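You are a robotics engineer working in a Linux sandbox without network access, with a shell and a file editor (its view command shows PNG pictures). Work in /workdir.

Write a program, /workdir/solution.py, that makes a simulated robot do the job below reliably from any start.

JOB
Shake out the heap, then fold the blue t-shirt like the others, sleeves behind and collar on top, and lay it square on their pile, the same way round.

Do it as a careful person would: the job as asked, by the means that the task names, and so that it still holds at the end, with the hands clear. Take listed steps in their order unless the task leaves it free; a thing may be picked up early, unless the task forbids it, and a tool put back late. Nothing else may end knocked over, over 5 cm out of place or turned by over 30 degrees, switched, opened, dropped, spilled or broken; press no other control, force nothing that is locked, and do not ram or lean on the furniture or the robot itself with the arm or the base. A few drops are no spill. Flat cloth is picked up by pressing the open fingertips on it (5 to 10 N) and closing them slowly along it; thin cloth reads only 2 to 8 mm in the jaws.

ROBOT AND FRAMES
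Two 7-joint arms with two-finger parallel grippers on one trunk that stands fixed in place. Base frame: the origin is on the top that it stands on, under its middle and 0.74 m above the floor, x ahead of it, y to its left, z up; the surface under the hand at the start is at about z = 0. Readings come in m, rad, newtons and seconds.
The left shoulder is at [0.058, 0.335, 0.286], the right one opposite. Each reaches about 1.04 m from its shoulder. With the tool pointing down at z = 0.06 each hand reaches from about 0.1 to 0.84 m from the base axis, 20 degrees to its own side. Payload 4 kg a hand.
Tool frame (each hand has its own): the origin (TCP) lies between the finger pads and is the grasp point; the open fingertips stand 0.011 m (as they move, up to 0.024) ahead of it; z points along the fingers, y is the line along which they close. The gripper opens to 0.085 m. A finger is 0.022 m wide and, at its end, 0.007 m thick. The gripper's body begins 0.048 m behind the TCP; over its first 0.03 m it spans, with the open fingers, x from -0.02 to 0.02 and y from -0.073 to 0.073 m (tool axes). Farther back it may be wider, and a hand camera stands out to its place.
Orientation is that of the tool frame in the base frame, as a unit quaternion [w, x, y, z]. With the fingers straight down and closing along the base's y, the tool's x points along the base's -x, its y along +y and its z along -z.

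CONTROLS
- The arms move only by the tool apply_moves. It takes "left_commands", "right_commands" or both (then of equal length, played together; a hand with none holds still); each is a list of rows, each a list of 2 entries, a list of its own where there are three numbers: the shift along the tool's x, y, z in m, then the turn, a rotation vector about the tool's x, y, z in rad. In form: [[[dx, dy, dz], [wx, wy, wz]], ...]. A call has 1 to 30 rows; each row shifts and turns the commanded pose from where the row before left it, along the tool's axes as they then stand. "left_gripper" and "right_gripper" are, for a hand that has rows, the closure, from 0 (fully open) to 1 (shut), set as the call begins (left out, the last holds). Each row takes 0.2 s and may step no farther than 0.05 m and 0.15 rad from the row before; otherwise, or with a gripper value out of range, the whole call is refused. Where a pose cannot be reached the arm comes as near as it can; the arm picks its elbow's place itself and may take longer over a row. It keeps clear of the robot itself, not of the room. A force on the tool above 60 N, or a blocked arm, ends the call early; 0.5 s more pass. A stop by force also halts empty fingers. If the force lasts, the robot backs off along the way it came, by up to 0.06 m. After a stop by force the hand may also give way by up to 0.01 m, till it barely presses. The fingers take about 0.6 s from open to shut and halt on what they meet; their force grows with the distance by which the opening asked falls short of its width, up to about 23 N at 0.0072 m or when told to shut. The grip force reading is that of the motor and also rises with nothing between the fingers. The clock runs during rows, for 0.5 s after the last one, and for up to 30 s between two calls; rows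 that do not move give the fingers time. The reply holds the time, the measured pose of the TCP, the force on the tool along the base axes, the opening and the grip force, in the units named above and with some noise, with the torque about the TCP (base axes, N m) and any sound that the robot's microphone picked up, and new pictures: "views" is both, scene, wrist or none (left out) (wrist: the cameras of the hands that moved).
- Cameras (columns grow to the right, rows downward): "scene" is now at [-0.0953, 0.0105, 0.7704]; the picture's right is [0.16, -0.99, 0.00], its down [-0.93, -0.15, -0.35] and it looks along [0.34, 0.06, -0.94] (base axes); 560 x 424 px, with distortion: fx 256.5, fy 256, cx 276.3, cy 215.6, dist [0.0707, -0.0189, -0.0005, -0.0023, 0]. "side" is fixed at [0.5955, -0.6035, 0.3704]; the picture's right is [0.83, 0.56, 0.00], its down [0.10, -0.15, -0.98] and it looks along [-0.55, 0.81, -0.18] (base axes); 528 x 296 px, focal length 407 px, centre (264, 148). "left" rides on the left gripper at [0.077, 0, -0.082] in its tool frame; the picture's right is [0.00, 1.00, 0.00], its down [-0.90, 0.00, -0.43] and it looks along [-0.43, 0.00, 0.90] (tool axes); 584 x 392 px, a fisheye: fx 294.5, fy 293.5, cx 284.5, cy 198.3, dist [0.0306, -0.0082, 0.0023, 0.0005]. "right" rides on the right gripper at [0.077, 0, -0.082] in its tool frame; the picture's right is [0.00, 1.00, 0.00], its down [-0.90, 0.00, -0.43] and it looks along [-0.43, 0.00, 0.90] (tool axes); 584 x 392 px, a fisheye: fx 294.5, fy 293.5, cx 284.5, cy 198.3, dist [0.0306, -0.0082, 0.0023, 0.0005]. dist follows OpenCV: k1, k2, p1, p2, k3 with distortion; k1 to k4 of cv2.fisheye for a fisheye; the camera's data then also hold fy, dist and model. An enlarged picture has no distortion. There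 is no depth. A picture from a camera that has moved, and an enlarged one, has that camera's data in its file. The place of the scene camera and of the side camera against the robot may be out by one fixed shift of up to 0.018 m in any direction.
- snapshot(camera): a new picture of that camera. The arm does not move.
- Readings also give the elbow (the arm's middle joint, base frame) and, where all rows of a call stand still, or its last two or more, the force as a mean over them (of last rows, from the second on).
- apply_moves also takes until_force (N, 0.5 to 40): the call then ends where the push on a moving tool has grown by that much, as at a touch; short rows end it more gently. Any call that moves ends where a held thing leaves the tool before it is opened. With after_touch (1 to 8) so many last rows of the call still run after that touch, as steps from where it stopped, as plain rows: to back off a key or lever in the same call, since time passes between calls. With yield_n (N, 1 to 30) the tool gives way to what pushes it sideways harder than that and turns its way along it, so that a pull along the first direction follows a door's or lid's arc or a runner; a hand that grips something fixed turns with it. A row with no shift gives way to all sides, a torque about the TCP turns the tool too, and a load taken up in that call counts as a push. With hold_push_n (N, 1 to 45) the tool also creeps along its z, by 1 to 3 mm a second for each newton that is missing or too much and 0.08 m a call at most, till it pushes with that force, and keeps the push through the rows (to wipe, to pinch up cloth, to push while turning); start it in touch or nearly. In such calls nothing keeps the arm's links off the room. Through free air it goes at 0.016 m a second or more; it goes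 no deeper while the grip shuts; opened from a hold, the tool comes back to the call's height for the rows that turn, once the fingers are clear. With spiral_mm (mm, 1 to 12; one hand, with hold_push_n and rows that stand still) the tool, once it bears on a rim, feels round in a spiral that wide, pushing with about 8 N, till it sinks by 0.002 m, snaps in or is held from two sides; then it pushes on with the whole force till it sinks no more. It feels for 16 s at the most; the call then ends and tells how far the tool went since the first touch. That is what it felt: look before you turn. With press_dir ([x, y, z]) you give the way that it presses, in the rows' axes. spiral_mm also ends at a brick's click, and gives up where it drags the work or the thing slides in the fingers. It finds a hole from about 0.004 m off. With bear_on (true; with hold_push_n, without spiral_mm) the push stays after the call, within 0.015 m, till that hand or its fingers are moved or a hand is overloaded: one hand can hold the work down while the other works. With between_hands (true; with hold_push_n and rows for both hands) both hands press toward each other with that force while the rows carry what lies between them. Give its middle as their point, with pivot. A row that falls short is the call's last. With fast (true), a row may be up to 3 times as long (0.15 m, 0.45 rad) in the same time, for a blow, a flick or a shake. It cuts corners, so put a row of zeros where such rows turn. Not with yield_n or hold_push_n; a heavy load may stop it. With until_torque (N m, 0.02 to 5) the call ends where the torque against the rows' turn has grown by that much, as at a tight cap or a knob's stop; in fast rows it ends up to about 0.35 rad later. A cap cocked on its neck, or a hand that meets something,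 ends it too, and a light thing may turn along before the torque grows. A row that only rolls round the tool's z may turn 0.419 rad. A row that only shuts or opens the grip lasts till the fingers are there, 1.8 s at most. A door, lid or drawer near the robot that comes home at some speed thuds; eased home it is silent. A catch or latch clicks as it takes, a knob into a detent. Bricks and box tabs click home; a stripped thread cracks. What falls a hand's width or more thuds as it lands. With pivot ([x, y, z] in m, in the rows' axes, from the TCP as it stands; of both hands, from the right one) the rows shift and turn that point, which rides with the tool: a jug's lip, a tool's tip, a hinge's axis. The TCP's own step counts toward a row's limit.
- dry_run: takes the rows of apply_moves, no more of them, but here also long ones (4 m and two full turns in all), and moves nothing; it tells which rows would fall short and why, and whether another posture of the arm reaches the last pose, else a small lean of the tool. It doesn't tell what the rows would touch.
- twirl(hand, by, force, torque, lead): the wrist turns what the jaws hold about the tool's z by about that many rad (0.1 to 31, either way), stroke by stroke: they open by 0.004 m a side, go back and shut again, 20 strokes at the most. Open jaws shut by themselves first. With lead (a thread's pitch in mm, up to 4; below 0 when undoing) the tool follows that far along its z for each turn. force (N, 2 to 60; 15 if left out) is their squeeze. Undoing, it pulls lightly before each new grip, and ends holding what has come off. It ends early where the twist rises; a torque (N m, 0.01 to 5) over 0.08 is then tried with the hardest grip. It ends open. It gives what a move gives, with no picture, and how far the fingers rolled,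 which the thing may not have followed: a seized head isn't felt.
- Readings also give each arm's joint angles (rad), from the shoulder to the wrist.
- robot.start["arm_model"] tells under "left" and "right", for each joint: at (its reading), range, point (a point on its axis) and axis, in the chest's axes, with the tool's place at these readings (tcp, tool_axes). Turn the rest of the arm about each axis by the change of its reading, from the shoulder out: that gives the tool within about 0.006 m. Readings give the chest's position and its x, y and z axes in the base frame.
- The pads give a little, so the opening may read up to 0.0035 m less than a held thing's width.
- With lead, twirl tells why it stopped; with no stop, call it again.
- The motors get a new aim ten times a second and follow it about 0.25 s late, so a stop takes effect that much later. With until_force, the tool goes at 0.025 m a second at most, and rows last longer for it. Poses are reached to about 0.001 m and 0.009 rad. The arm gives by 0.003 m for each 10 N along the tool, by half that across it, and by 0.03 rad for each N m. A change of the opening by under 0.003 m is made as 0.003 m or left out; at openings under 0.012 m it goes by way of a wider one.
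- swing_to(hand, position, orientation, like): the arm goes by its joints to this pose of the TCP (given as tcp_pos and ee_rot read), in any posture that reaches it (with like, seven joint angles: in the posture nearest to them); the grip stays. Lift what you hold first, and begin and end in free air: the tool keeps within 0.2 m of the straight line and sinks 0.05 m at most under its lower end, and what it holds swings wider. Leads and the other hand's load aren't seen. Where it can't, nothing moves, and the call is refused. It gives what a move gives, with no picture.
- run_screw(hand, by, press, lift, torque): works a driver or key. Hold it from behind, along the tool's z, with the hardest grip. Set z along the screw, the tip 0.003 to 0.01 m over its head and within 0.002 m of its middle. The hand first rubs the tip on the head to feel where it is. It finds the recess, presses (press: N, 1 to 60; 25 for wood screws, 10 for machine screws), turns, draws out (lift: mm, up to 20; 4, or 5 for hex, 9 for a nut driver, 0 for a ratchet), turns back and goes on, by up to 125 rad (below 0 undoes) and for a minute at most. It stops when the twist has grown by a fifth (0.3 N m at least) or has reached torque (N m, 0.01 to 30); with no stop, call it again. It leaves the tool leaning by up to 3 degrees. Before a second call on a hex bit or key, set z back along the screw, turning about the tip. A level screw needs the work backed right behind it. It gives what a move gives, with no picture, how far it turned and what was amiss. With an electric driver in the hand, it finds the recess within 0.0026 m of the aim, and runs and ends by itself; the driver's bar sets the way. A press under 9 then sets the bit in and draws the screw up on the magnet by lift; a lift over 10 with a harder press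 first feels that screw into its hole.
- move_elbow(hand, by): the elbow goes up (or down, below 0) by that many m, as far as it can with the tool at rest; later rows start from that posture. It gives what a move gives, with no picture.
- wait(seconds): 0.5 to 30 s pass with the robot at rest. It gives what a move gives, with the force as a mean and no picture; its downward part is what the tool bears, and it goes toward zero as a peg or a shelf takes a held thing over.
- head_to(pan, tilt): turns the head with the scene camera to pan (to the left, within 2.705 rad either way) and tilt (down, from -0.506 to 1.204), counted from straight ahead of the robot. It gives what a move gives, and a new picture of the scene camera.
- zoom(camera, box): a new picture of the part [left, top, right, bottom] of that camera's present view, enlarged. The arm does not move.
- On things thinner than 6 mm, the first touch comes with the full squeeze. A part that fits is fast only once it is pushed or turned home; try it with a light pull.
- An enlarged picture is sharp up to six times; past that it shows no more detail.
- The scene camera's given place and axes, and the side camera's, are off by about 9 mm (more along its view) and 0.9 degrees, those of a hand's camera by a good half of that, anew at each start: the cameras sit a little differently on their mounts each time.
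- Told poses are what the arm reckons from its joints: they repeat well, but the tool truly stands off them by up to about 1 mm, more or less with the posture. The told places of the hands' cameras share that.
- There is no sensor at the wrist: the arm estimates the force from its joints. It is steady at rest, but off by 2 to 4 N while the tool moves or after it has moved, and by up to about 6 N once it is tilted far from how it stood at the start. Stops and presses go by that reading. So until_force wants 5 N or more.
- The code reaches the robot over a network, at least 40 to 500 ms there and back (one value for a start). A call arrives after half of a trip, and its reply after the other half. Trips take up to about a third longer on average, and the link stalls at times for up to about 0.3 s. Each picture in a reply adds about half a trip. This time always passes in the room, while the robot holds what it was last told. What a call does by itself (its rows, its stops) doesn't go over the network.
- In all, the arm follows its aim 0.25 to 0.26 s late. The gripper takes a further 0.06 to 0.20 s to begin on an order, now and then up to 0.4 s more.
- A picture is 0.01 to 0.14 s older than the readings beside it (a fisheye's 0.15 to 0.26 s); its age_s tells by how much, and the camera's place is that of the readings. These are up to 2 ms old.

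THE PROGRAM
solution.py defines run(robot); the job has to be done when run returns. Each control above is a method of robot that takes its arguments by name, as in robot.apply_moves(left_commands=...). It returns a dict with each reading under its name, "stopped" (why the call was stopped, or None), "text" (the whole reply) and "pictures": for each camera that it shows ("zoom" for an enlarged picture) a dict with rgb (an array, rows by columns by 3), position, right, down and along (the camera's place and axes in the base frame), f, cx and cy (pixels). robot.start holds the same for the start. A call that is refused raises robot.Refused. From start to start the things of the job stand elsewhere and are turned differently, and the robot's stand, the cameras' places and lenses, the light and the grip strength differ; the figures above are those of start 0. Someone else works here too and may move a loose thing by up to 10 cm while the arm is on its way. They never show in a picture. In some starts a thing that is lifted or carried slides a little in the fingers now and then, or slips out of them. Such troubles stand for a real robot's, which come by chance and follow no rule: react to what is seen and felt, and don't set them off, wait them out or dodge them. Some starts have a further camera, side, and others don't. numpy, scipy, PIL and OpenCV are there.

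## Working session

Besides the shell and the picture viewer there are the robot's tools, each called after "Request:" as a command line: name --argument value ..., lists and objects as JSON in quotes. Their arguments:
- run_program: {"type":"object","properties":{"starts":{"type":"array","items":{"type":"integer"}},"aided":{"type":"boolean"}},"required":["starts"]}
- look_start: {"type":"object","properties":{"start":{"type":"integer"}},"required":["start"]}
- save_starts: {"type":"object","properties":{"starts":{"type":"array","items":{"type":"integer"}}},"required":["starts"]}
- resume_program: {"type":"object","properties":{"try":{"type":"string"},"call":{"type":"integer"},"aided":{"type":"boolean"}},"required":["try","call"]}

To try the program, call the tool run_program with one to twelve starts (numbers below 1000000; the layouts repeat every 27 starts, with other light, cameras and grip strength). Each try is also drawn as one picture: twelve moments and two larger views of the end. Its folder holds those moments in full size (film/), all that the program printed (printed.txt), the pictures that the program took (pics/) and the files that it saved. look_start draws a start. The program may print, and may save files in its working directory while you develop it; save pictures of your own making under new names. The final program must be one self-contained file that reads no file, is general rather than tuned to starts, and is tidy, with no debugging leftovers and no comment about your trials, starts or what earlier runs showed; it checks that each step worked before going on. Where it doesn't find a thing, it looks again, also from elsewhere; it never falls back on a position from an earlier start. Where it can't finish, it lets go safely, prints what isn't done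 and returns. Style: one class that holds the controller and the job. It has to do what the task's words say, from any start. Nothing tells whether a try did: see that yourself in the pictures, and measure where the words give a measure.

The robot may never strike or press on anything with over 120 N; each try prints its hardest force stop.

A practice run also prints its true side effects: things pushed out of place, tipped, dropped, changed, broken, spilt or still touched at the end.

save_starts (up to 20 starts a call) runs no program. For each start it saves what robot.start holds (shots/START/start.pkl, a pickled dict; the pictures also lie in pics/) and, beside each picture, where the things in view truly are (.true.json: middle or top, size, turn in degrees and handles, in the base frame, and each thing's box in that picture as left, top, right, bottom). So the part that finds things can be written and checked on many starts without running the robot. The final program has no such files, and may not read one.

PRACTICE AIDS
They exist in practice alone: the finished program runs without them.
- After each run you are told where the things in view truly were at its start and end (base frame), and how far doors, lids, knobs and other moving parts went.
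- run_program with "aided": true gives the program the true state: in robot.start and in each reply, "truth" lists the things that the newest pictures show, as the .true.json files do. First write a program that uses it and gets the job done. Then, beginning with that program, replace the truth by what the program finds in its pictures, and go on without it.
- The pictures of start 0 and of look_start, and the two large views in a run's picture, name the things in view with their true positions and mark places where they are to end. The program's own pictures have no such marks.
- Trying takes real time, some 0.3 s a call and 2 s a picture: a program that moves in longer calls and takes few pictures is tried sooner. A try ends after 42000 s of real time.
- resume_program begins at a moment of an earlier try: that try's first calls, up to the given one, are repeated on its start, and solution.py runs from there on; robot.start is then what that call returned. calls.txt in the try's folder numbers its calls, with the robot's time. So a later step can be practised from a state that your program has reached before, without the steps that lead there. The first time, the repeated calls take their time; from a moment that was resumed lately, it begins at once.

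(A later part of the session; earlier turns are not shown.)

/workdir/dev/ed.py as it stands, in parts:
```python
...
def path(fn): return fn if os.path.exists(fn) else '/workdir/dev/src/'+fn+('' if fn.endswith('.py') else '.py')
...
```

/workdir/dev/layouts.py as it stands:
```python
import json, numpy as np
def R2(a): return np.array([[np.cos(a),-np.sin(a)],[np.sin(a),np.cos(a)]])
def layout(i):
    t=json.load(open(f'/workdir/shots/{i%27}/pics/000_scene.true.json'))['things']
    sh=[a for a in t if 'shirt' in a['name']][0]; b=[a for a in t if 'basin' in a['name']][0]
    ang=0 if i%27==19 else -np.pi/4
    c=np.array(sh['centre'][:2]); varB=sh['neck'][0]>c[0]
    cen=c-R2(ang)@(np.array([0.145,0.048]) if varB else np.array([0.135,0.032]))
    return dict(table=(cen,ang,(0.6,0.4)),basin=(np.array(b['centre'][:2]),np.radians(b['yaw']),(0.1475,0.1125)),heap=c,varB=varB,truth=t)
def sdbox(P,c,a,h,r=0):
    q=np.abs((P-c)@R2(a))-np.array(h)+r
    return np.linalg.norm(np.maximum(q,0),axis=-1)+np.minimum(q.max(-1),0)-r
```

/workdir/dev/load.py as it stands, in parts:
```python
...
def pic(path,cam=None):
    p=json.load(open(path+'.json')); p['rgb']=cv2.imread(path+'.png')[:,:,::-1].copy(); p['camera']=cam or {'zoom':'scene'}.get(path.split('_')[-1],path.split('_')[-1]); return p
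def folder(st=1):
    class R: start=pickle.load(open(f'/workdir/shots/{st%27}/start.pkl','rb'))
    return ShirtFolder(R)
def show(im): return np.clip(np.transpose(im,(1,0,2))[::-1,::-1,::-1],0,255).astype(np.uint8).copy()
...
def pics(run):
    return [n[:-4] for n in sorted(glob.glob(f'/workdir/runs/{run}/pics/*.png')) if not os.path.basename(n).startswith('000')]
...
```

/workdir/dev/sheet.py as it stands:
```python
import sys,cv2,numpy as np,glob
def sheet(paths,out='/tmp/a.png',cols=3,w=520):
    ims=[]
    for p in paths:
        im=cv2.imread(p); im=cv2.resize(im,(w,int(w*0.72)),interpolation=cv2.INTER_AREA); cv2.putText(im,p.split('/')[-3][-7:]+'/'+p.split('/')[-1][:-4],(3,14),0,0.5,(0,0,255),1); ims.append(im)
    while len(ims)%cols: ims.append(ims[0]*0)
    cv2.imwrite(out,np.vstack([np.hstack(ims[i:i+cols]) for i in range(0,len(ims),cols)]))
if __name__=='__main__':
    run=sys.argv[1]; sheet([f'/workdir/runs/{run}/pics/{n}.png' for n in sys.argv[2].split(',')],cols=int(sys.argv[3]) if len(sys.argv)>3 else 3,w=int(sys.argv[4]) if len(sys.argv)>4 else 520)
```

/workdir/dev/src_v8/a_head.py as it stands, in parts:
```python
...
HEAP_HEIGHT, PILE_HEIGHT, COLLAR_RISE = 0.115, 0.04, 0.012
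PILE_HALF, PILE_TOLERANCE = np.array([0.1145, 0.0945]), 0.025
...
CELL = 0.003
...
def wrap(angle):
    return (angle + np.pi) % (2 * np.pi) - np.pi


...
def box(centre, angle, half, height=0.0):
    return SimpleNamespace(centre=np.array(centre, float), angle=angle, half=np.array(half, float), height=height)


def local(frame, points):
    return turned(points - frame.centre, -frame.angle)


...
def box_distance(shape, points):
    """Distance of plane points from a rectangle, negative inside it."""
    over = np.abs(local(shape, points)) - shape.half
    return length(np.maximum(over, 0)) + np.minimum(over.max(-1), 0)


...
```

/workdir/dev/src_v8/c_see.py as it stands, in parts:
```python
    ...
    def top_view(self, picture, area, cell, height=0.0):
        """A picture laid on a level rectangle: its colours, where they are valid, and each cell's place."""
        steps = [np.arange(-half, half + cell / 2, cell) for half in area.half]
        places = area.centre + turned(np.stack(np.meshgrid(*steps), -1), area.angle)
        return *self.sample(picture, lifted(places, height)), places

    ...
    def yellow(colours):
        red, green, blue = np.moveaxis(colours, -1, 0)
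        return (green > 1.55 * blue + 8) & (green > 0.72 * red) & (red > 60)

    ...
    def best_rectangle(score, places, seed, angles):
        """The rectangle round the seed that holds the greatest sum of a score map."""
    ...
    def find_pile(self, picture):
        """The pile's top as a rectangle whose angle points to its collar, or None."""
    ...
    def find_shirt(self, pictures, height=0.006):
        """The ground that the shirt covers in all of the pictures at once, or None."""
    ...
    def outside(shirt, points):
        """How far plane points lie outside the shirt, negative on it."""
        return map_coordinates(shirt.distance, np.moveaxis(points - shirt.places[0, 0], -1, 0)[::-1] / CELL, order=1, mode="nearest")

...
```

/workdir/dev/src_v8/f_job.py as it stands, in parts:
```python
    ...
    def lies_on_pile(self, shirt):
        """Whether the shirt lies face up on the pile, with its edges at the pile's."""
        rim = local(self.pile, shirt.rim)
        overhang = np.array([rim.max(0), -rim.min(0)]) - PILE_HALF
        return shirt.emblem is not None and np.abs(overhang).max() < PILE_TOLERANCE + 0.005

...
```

View /tmp/a.png

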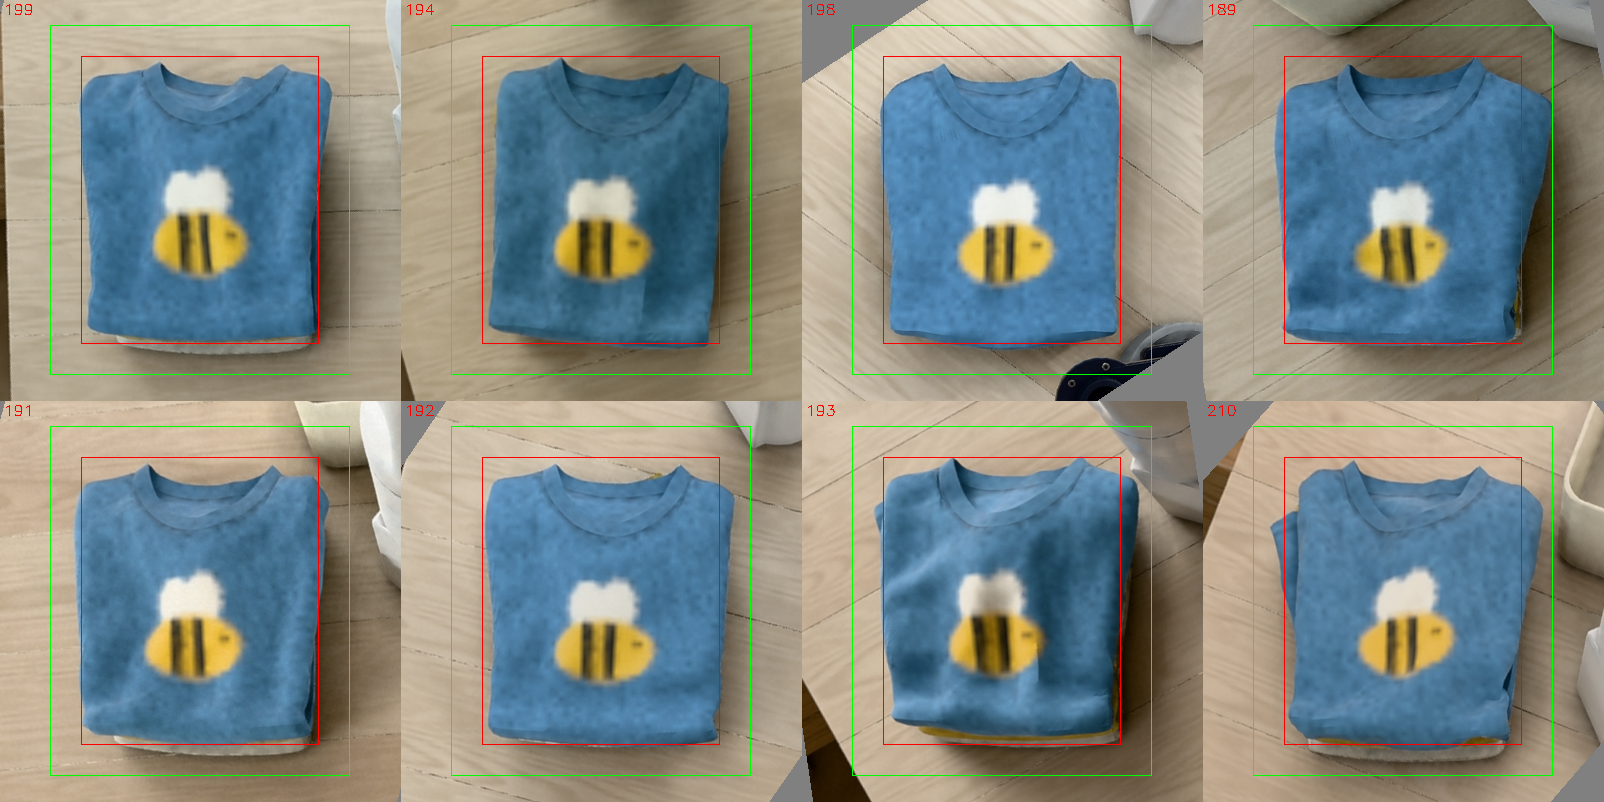

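View /workdir/runs/020_start194/film.png

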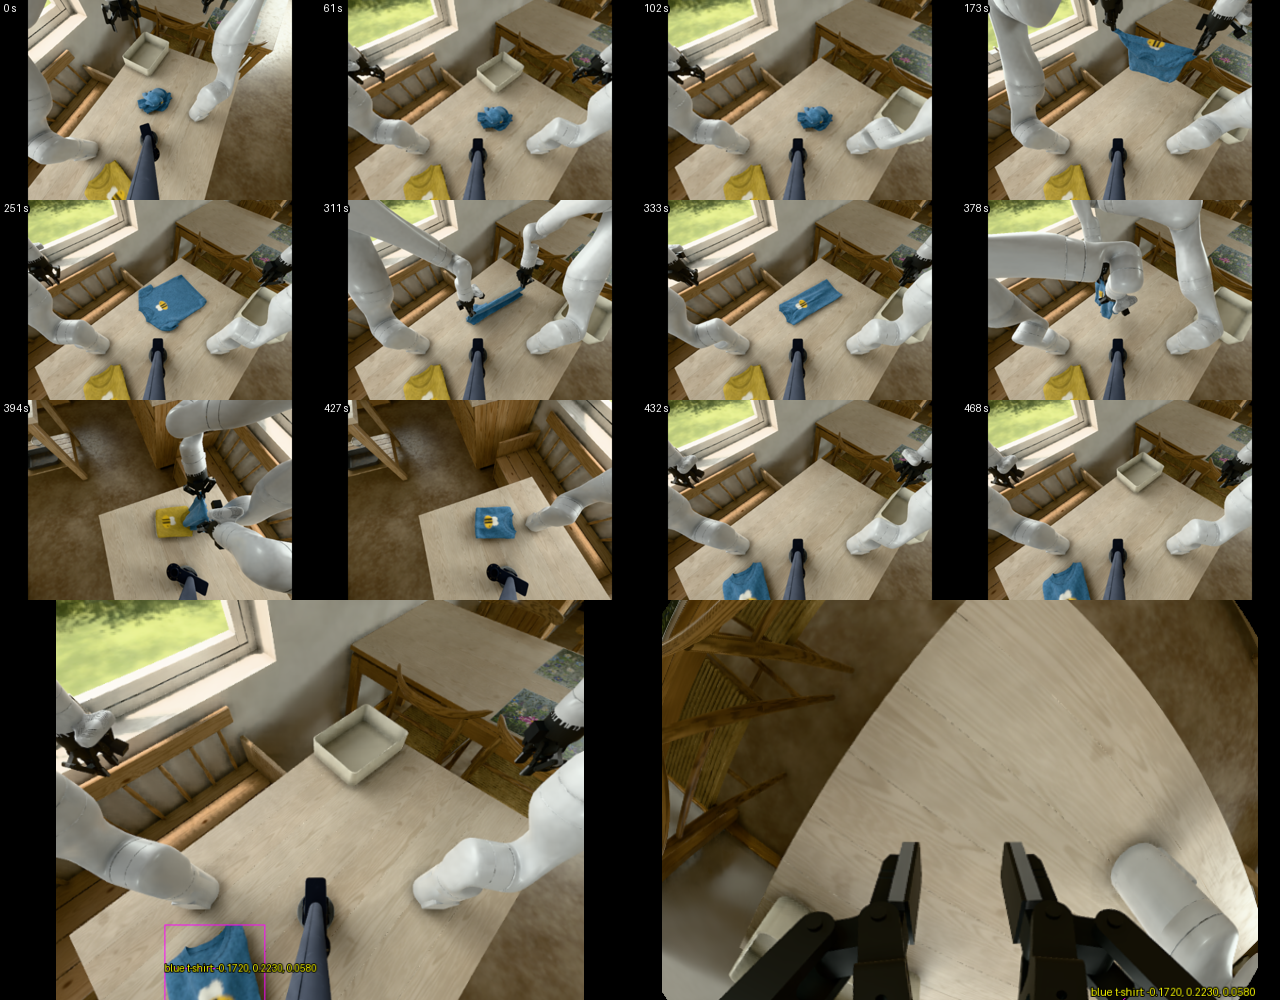

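```bash
cd /workdir/dev; python3 - <<'E'
import glob,sys
sys.path.insert(0,'.')
from sheet import sheet
P=[]
for st in (194,198,199):
    N=sorted(glob.glob(f'/workdir/runs/020_start{st}/pics/*.png'))
    # last pair of left/right with same number
    L=[n for n in N if n.endswith('left.png') and n.replace('left','right') in N][-1]
    P+= [L,L.replace('left','right')]
    S=[n for n in N if n.endswith('side.png')]; print(st,S[-3:])
sheet(P,cols=2,w=700)
E
```

```text
194 ['/workdir/runs/020_start194/pics/000_side.png']
198 ['/workdir/runs/020_start198/pics/000_side.png']
199 ['/workdir/runs/020_start199/pics/000_side.png']
```

View /tmp/a.png

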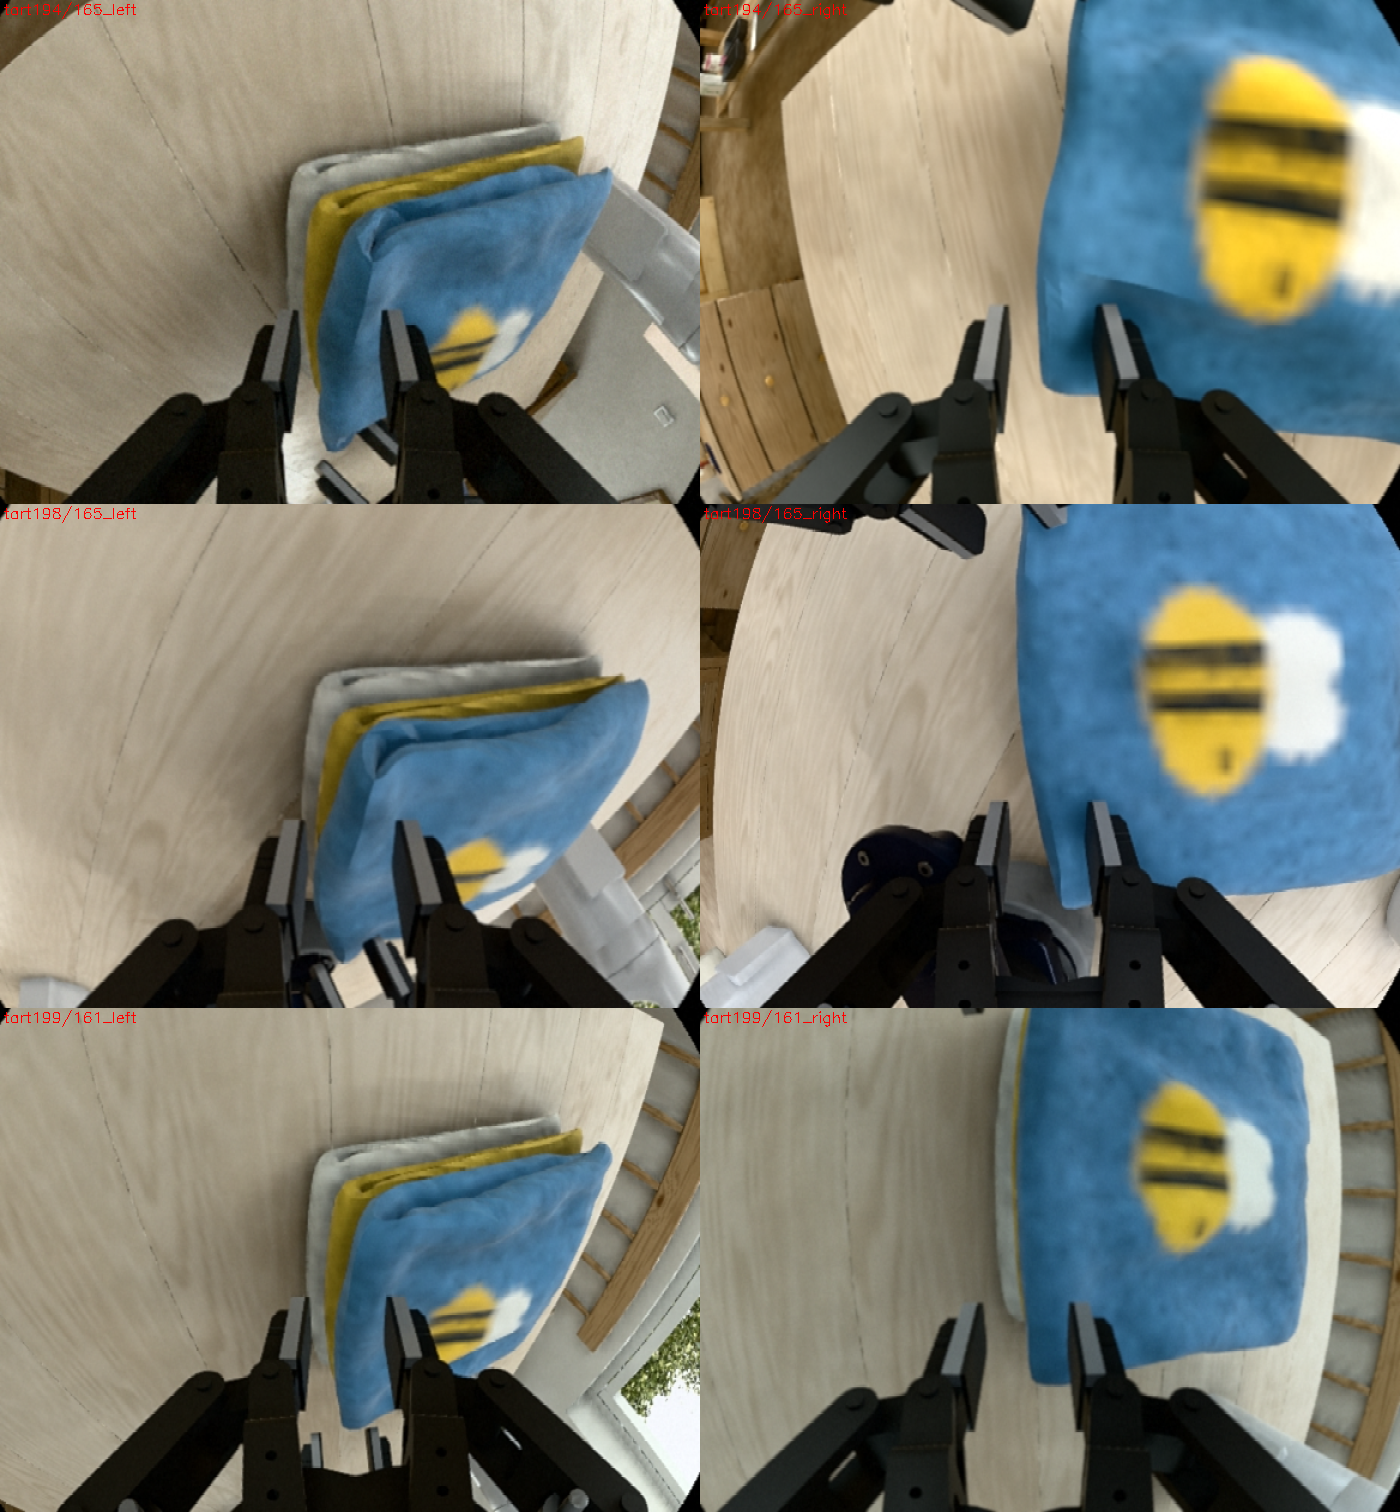

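```bash
cd /workdir/runs; cat 020_start*/log.txt 016_start*/log.txt | grep -a ' real ' | sed -E 's/^[0-9]+ ([a-z_]+)\[([0-9]*)\] ([^ ]+) clock ([^ ]+) real ([0-9]+)\/.*/\5 \1 \2 \3/' | sort -rn | head -30; tail -12 020_start208/log.txt | cut -c1-220; cat /workdir/dev/ed.py
```

```text
463 apply_moves 8 follow<follow<hang_up
399 apply_moves 10 follow<follow<stack
354 apply_moves 4 follow<follow<stack
346 head_to  turn_head<follow<stack
344 apply_moves 9 follow<follow<stack
333 apply_moves 7 follow<follow<stack
325 head_to  turn_head<follow<stack
317 apply_moves 8 hang_up<shake_roughly<shake_by_ends
317 apply_moves 8 follow<follow<tuck
312 apply_moves 8 hang_up<shake_roughly<shake_by_ends
312 apply_moves 8 follow<follow<lay_out
302 apply_moves 8 hang_up<shake_roughly<shake_by_ends
301 apply_moves 10 follow<follow<stack
298 apply_moves 7 follow<follow<stack
290 apply_moves 8 follow<follow<stack
284 apply_moves 7 follow<follow<stack
281 apply_moves 8 follow<follow<lay_out
279 apply_moves 8 follow<follow<stack
276 apply_moves 7 follow<follow<stack
275 apply_moves 8 follow<follow<let_go
274 apply_moves 8 hang_up<shake_roughly<shake_by_ends
269 apply_moves 8 hang_up<shake_roughly<shake_by_ends
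269 apply_moves 8 hang_up<shake_roughly<shake_by_ends
268 apply_moves 8 hang_up<shake_roughly<shake_by_ends
267 apply_moves 9 follow<follow<stack
267 apply_moves 8 hang_up<shake_roughly<shake_by_ends
265 apply_moves 9 follow<follow<stack
265 apply_moves 4 follow<follow<let_go
264 apply_moves 8 follow<follow<stack
263 apply_moves 8 follow<follow<lay_out
57 apply_moves[8] follow<follow<hang_up clock 158.9 real 251/1586 
     l tip [0.4212, 0.1405, 0.4681] yaw/lean [4.93, -0.29, 0.21] F [-0.4, 0.9, -1.6] gap 0.0048 36.6 [1.3, -0.1, 0.8, 1.4, 0.0, 1.4, -2.2]
     r tip [0.4196, -0.0542, 0.4659] yaw/lean [1.71, -0.19, -0.28] F [1.5, 0.7, -0.8] gap 0.0044 36.6 [0.7, 0.1, 0.2, 1.2, -0.2, 1.5, -1.9]
     T ([[0.45, 0.144, 0.253], [0.451, 0.012, 0.262], [0.412, -0.05, 0.459], [0.424, 0.137, 0.448]], [0.46, 0.029, 0.297], 0.15, 0.49)
58 apply_moves[8] hang_up<shake_roughly<shake_by_ends clock 162.8 real 228/1814 
     l tip [0.42, 0.2165, 0.4673] yaw/lean [4.93, -0.29, 0.21] F [-0.7, -1.6, 0.0] gap 0.0048 37.1 [1.3, -0.2, 0.9, 1.4, 0.1, 1.5, -2.1]
     r tip [0.4197, -0.1293, 0.4652] yaw/lean [1.72, -0.19, -0.28] F [0.9, 1.4, -1.9] gap 0.0044 37.1 [0.6, 0.0, 0.3, 1.3, -0.2, 1.5, -1.8]
     T ([[0.443, 0.223, 0.249], [0.401, -0.056, 0.208], [0.413, -0.125, 0.459], [0.425, 0.212, 0.446]], [0.423, 0.046, 0.325], 0.17, 0.49)
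59 apply_moves[8] hang_up<shake_roughly<shake_by_ends clock 165.8 real 268/2082 STOP stopped in row 6 (right hand): the force on the tool changed by as much as was asked; the commanded pose now lies on the row's line, as
     l tip [0.419, 0.2568, 0.4664] yaw/lean [4.92, -0.29, 0.21] F [0.9, -3.7, -2.3] gap 0.0048 36.7 [1.2, -0.2, 0.9, 1.5, 0.1, 1.5, -2.1]
     r tip [0.4189, -0.1692, 0.4642] yaw/lean [1.72, -0.19, -0.28] F [2.0, 5.1, -1.3] gap 0.0044 36.6 [0.6, -0.0, 0.3, 1.4, -0.2, 1.5, -1.6]
     T ([[0.403, 0.221, 0.248], [0.4, -0.053, 0.228], [0.413, -0.164, 0.457], [0.415, 0.247, 0.444]], [0.419, 0.048, 0.354], 0.14, 0.489)
import os
def path(fn): return fn if os.path.exists(fn) else '/workdir/dev/src/'+fn+('' if fn.endswith('.py') else '.py')
def sub(fn,a,b,n=1):
    p=path(fn); s=open(p).read(); assert s.count(a)>=1,(fn,a); assert n==0 or s.count(a)==n,(fn,a,s.count(a)); open(p,'w').write(s.replace(a,b))
def between(fn,a,b,new):
    p=path(fn); s=open(p).read(); i=s.index(a); j=s.index(b,i+1) if b else len(s); open(p,'w').write(s[:i]+new+s[j:])
```

```bash
cd /workdir/dev; export OMP_NUM_THREADS=1; cat > t_bias.py <<'E'
from load import *
import load
data=[]
for fn in sorted(glob.glob('/workdir/runs/020_start*')+glob.glob('/workdir/runs/016_start*')):
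    st=int(fn.split('start')[-1]); run=fn.split('/')[-1][:3]
    D=[pickle.load(open(n,'rb')) for n in sorted(glob.glob(fn+'/look*.pkl'))]; T={t['name']:t for d in D[::-1] for t in d['truth']}
    if 'folded yellow t-shirt' not in T or st in (195,): continue
    f=folder(st); f.mount=D[0]['mount']; f.table=D[0]['table']; Z=[n for n in pics(f'{run}_start{st}') if n.endswith('zoom')]
    data.append((st,f,pic(Z[0]),T['folded yellow t-shirt'],D[0]['pile']))
for H in (0.04,0.034,0.028):
    load.PILE_HEIGHT=H; E=[]
    for st,f,p,y,p0 in data:
        P=box(y['centre'][:2],np.radians(y['yaw']+90),(0.1145,0.0945)); P.angle=p0.angle+wrap(2*(P.angle-p0.angle))/2
        e=f.find_pile(p); E.append([*local(P,e.centre)*1000,np.degrees(e.angle-P.angle),P.centre[1]>0.3,*e.half*1000])
    E=np.array(E)
    for fam in (1,0): print(H,'A' if fam else 'B',E[E[:,3]==fam].mean(0).round(1),E[E[:,3]==fam].std(0).round(1))
E
python3 t_bias.py
cat > t_neat.py <<'E'
from load import *
for run in sys.argv[1:]:
  for fn in sorted(glob.glob(f'/workdir/runs/{run}_start*')):
    st=int(fn.split('start')[-1])
    for n in sorted(glob.glob(fn+'/look*.pkl')):
        d=pickle.load(open(n,'rb')); T={t['name']:t for t in d['truth']}; b=T['blue t-shirt']
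        if b['centre'][0]>0.05: continue
        f=folder(st); f.mount,f.table,f.pile=d['mount'],d['table'],d['pile']
        y=T['folded yellow t-shirt']; P=box(y['centre'][:2],np.radians(y['yaw']+90),(0.1145,0.0945)); P.angle=f.pile.angle+wrap(2*(P.angle-f.pile.angle))/2
        s=f.find_shirt([d['picture']],0.058); s.overview=d['overview']
        rim=local(f.pile,s.rim); over=np.array([rim.max(0),-rim.min(0)])-PILE_HALF
        body=f.best_rectangle(2.0*s.mask-1,s.places,s.points.mean(0),f.pile.angle+np.radians(np.arange(-10,11,2)))
        out=box_distance(body,s.rim); side=np.abs(local(body,s.rim)[:,1]).max()-body.half[1]
        col,seen,pl=f.top_view(d['overview'],box(f.pile.centre,0,(0.22,0.22)),CELL,PILE_HEIGHT)
        yel=cv2.morphologyEx((f.yellow(col)&seen&(box_distance(f.table,pl)<0)).astype(np.uint8),cv2.MORPH_OPEN,np.ones((2,2),np.uint8))>0
        bare=f.outside(s,pl[yel]).max(initial=0)
        c=local(P,np.array(b['corners'])[:,:2])
        print(run,st,'over',(1000*over).round().astype(int).ravel(),'size',(1000*over.sum(0)).round().astype(int),'body',(2000*body.half).round(),'turn %.0f'%np.degrees(body.angle-f.pile.angle),'out %.0f side %.0f bare %.0f'%(1000*out.max(),1000*side,1000*bare),'emb',s.emblem is not None and (1000*local(f.pile,s.emblem)).round(),'true',(1000*c[np.lexsort((c[:,1],c[:,0]>0))]).round().astype(int).tolist(), hasattr(f,'lies_on_pile') and f.lies_on_pile(s))
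E
python3 t_neat.py 016 020
```

```text
0.04 A [-3.50e+00 -2.40e+00 -1.00e-01  1.00e+00  1.09e+02  8.75e+01] [3.3 1.7 0.7 0.  0.5 1.1]
0.04 B [ -0.5  -2.2  -0.3   0.  109.1  87.2] [2.1 2.  0.5 0.  0.7 0.7]
0.034 A [ -1.3  -0.2   0.    1.  109.9  88. ] [2.8 1.7 0.6 0.  0.6 1. ]
0.034 B [ 3.000e-01 -1.400e+00 -1.000e-01  0.000e+00  1.098e+02  8.790e+01] [1.9 2.  0.3 0.  0.5 0.7]
0.028 A [  0.7   1.6  -0.2   1.  110.5  89.2] [2.2 2.  0.7 0.  0.5 1. ]
0.028 B [  1.5  -1.   -0.2   0.  110.7  88.8] [1.6 1.5 0.5 0.  0.7 0.5]
016 162 over [-9 21  6 13] size [-3 34] body [210. 198.] turn -4 out 16 side 16 bare 139 emb [-49.  10.] true [[-116, -81], [-110, 85], [76, -103], [83, 107]] True
016 163 over [-4 21  9  0] size [ 5 21] body [210. 192.] turn 4 out 16 side 10 bare 200 emb [-58.  -2.] true [[-115, -81], [-125, 75], [79, -86], [67, 114]] True
016 165 over [-11  20   4  12] size [-7 32] body [210. 195.] turn 0 out 19 side 19 bare 0 emb [-46.  -2.] true [[-116, -97], [-118, 78], [85, -102], [72, 117]] True
016 166 over [-12  23   8  26] size [-5 49] body [213. 216.] turn 0 out 12 side 12 bare 185 emb [-50.   1.] true [[-111, -89], [-112, 96], [76, -114], [72, 117]] True
016 167 over [-8 -5  3 13] size [-5  8] body [213. 186.] turn -2 out 8 side 7 bare 113 emb [-53.  -6.] true [[-112, -89], [-107, 84], [82, -106], [84, 93]] True
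016 170 over [-13  13   4  21] size [-9 33] body [207. 198.] turn 0 out 17 side 17 bare 0 emb [-48.  -1.] true [[-117, -91], [-113, 84], [71, -118], [86, 114]] True
016 173 over [-13  19   5   9] size [-8 28] body [207. 201.] turn 0 out 10 side 10 bare 93 emb [-49.  -5.] true [[-108, -95], [-111, 79], [85, -105], [88, 116]] True
016 174 over [-15  12   5  27] size [-9 38] body [207. 189.] turn -2 out 23 side 23 bare 195 emb [-44.   0.] true [[-115, -82], [-115, 81], [66, -121], [68, 111]] True
016 178 over [-10   6   8  28] size [-2 34] body [210. 201.] turn -2 out 13 side 13 bare 122 emb [-50.  -3.] true [[-121, -76], [-108, 92], [75, -116], [83, 96]] True
016 181 over [-9  4  3 21] size [-5 25] body [210. 195.] turn -2 out 13 side 13 bare 0 emb [-49.  -1.] true [[-114, -87], [-106, 94], [73, -118], [86, 102]] True
016 183 over [-5 28  5 13] size [-1 42] body [210. 192.] turn 4 out 23 side 23 bare 154 emb [-41.  -2.] true [[-118, -81], [-109, 85], [89, -99], [75, 109]] True
016 184 over [-7 12  4 17] size [-3 29] body [210. 198.] turn -2 out 11 side 11 bare 176 emb [-45.   8.] true [[-116, -85], [-103, 95], [77, -109], [87, 104]] True
020 189 over [-5  5  0 25] size [-5 30] body [213. 195.] turn 0 out 18 side 18 bare 128 emb [-43.  -0.] true [[-107, -91], [-108, 82], [86, -110], [86, 91]] True
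020 191 over [-10   3   0   8] size [-10  11] body [207. 189.] turn 0 out 9 side 9 bare 194 emb [-38.   3.] true [[-114, -91], [-106, 87], [93, -93], [87, 90]] True
020 192 over [-8 -4  1 10] size [-8  6] body [210. 186.] turn -2 out 10 side 5 bare 100 emb [-40.  -4.] true [[-111, -93], [-104, 89], [84, -108], [92, 84]] True
020 193 over [-5  4 -7 14] size [-12  18] body [204. 189.] turn -2 out 10 side 9 bare 21 emb [-34.   2.] true [[-104, -90], [-96, 80], [95, -107], [75, 105]] True
020 194 over [-5 -6  3  6] size [-2  0] body [213. 177.] turn -4 out 10 side 3 bare 115 emb [-39.  -2.] true [[-115, -88], [-99, 85], [93, -103], [102, 72]] True
020 195 over [ -8 -21  16  24] size [8 3] body [213. 180.] turn -6 out 12 side 7 bare 135 emb [-49. -19.] true [[-130, -98], [-104, 71], [85, -111], [93, 64]] True
020 197 over [-13  16   3   3] size [-10  20] body [207. 189.] turn 0 out 15 side 15 bare 191 emb [-45.   2.] true [[-108, -91], [-113, 80], [90, -92], [77, 106]] True
020 198 over [-8  2  4 -2] size [-4  0] body [213. 180.] turn 0 out 9 side 6 bare 0 emb [-43.  -4.] true [[-105, -91], [-105, 88], [95, -89], [83, 94]] True
020 199 over [-9 -1 -2 10] size [-11   8] body [207. 186.] turn 0 out 9 side 7 bare 101 emb [-35.  -2.] true [[-112, -92], [-105, 87], [92, -102], [87, 89]] True
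020 201 over [-2 14 -2  7] size [-4 21] body [207. 195.] turn -2 out 14 side 13 bare 111 emb [-38.  11.] true [[-110, -80], [-100, 92], [82, -103], [83, 103]] True
020 210 over [-8  8  5 14] size [-3 22] body [210. 183.] turn -4 out 20 side 20 bare 83 emb [-35.  -3.] true [[-117, -83], [-108, 85], [77, -113], [88, 82]] True
```

```bash
cd /workdir/dev; export OMP_NUM_THREADS=1; cat > /tmp/b.py <<'E'
import sys; sys.path.insert(0,'/workdir/dev')
from load import *
ims=[]
for run,st in (('016',162),('016',163),('016',166),('016',183),('020',191),('020',193),('020',195),('020',197)):
    d=pickle.load(open(sorted(glob.glob(f'/workdir/runs/{run}_start{st}/look*.pkl'))[-1],'rb'))
    f=folder(st); f.mount,f.table,f.pile=d['mount'],d['table'],d['pile']
    col,seen,pl=f.top_view(d['overview'],box(f.pile.centre,0,(0.22,0.22)),CELL,PILE_HEIGHT)
    y=f.yellow(col)&seen; col2=col.copy(); col2[y]=(255,0,255); col2[np.abs(box_distance(f.table,pl))<0.002]=(0,255,0)
    ims.append(cv2.resize(show(col2),None,fx=2.5,fy=2.5,interpolation=cv2.INTER_NEAREST))
cv2.imwrite('/tmp/a.png',np.vstack([np.hstack(ims[:4]),np.hstack(ims[4:])]))
E
python3 /tmp/b.py
```

```text
(no output)
```

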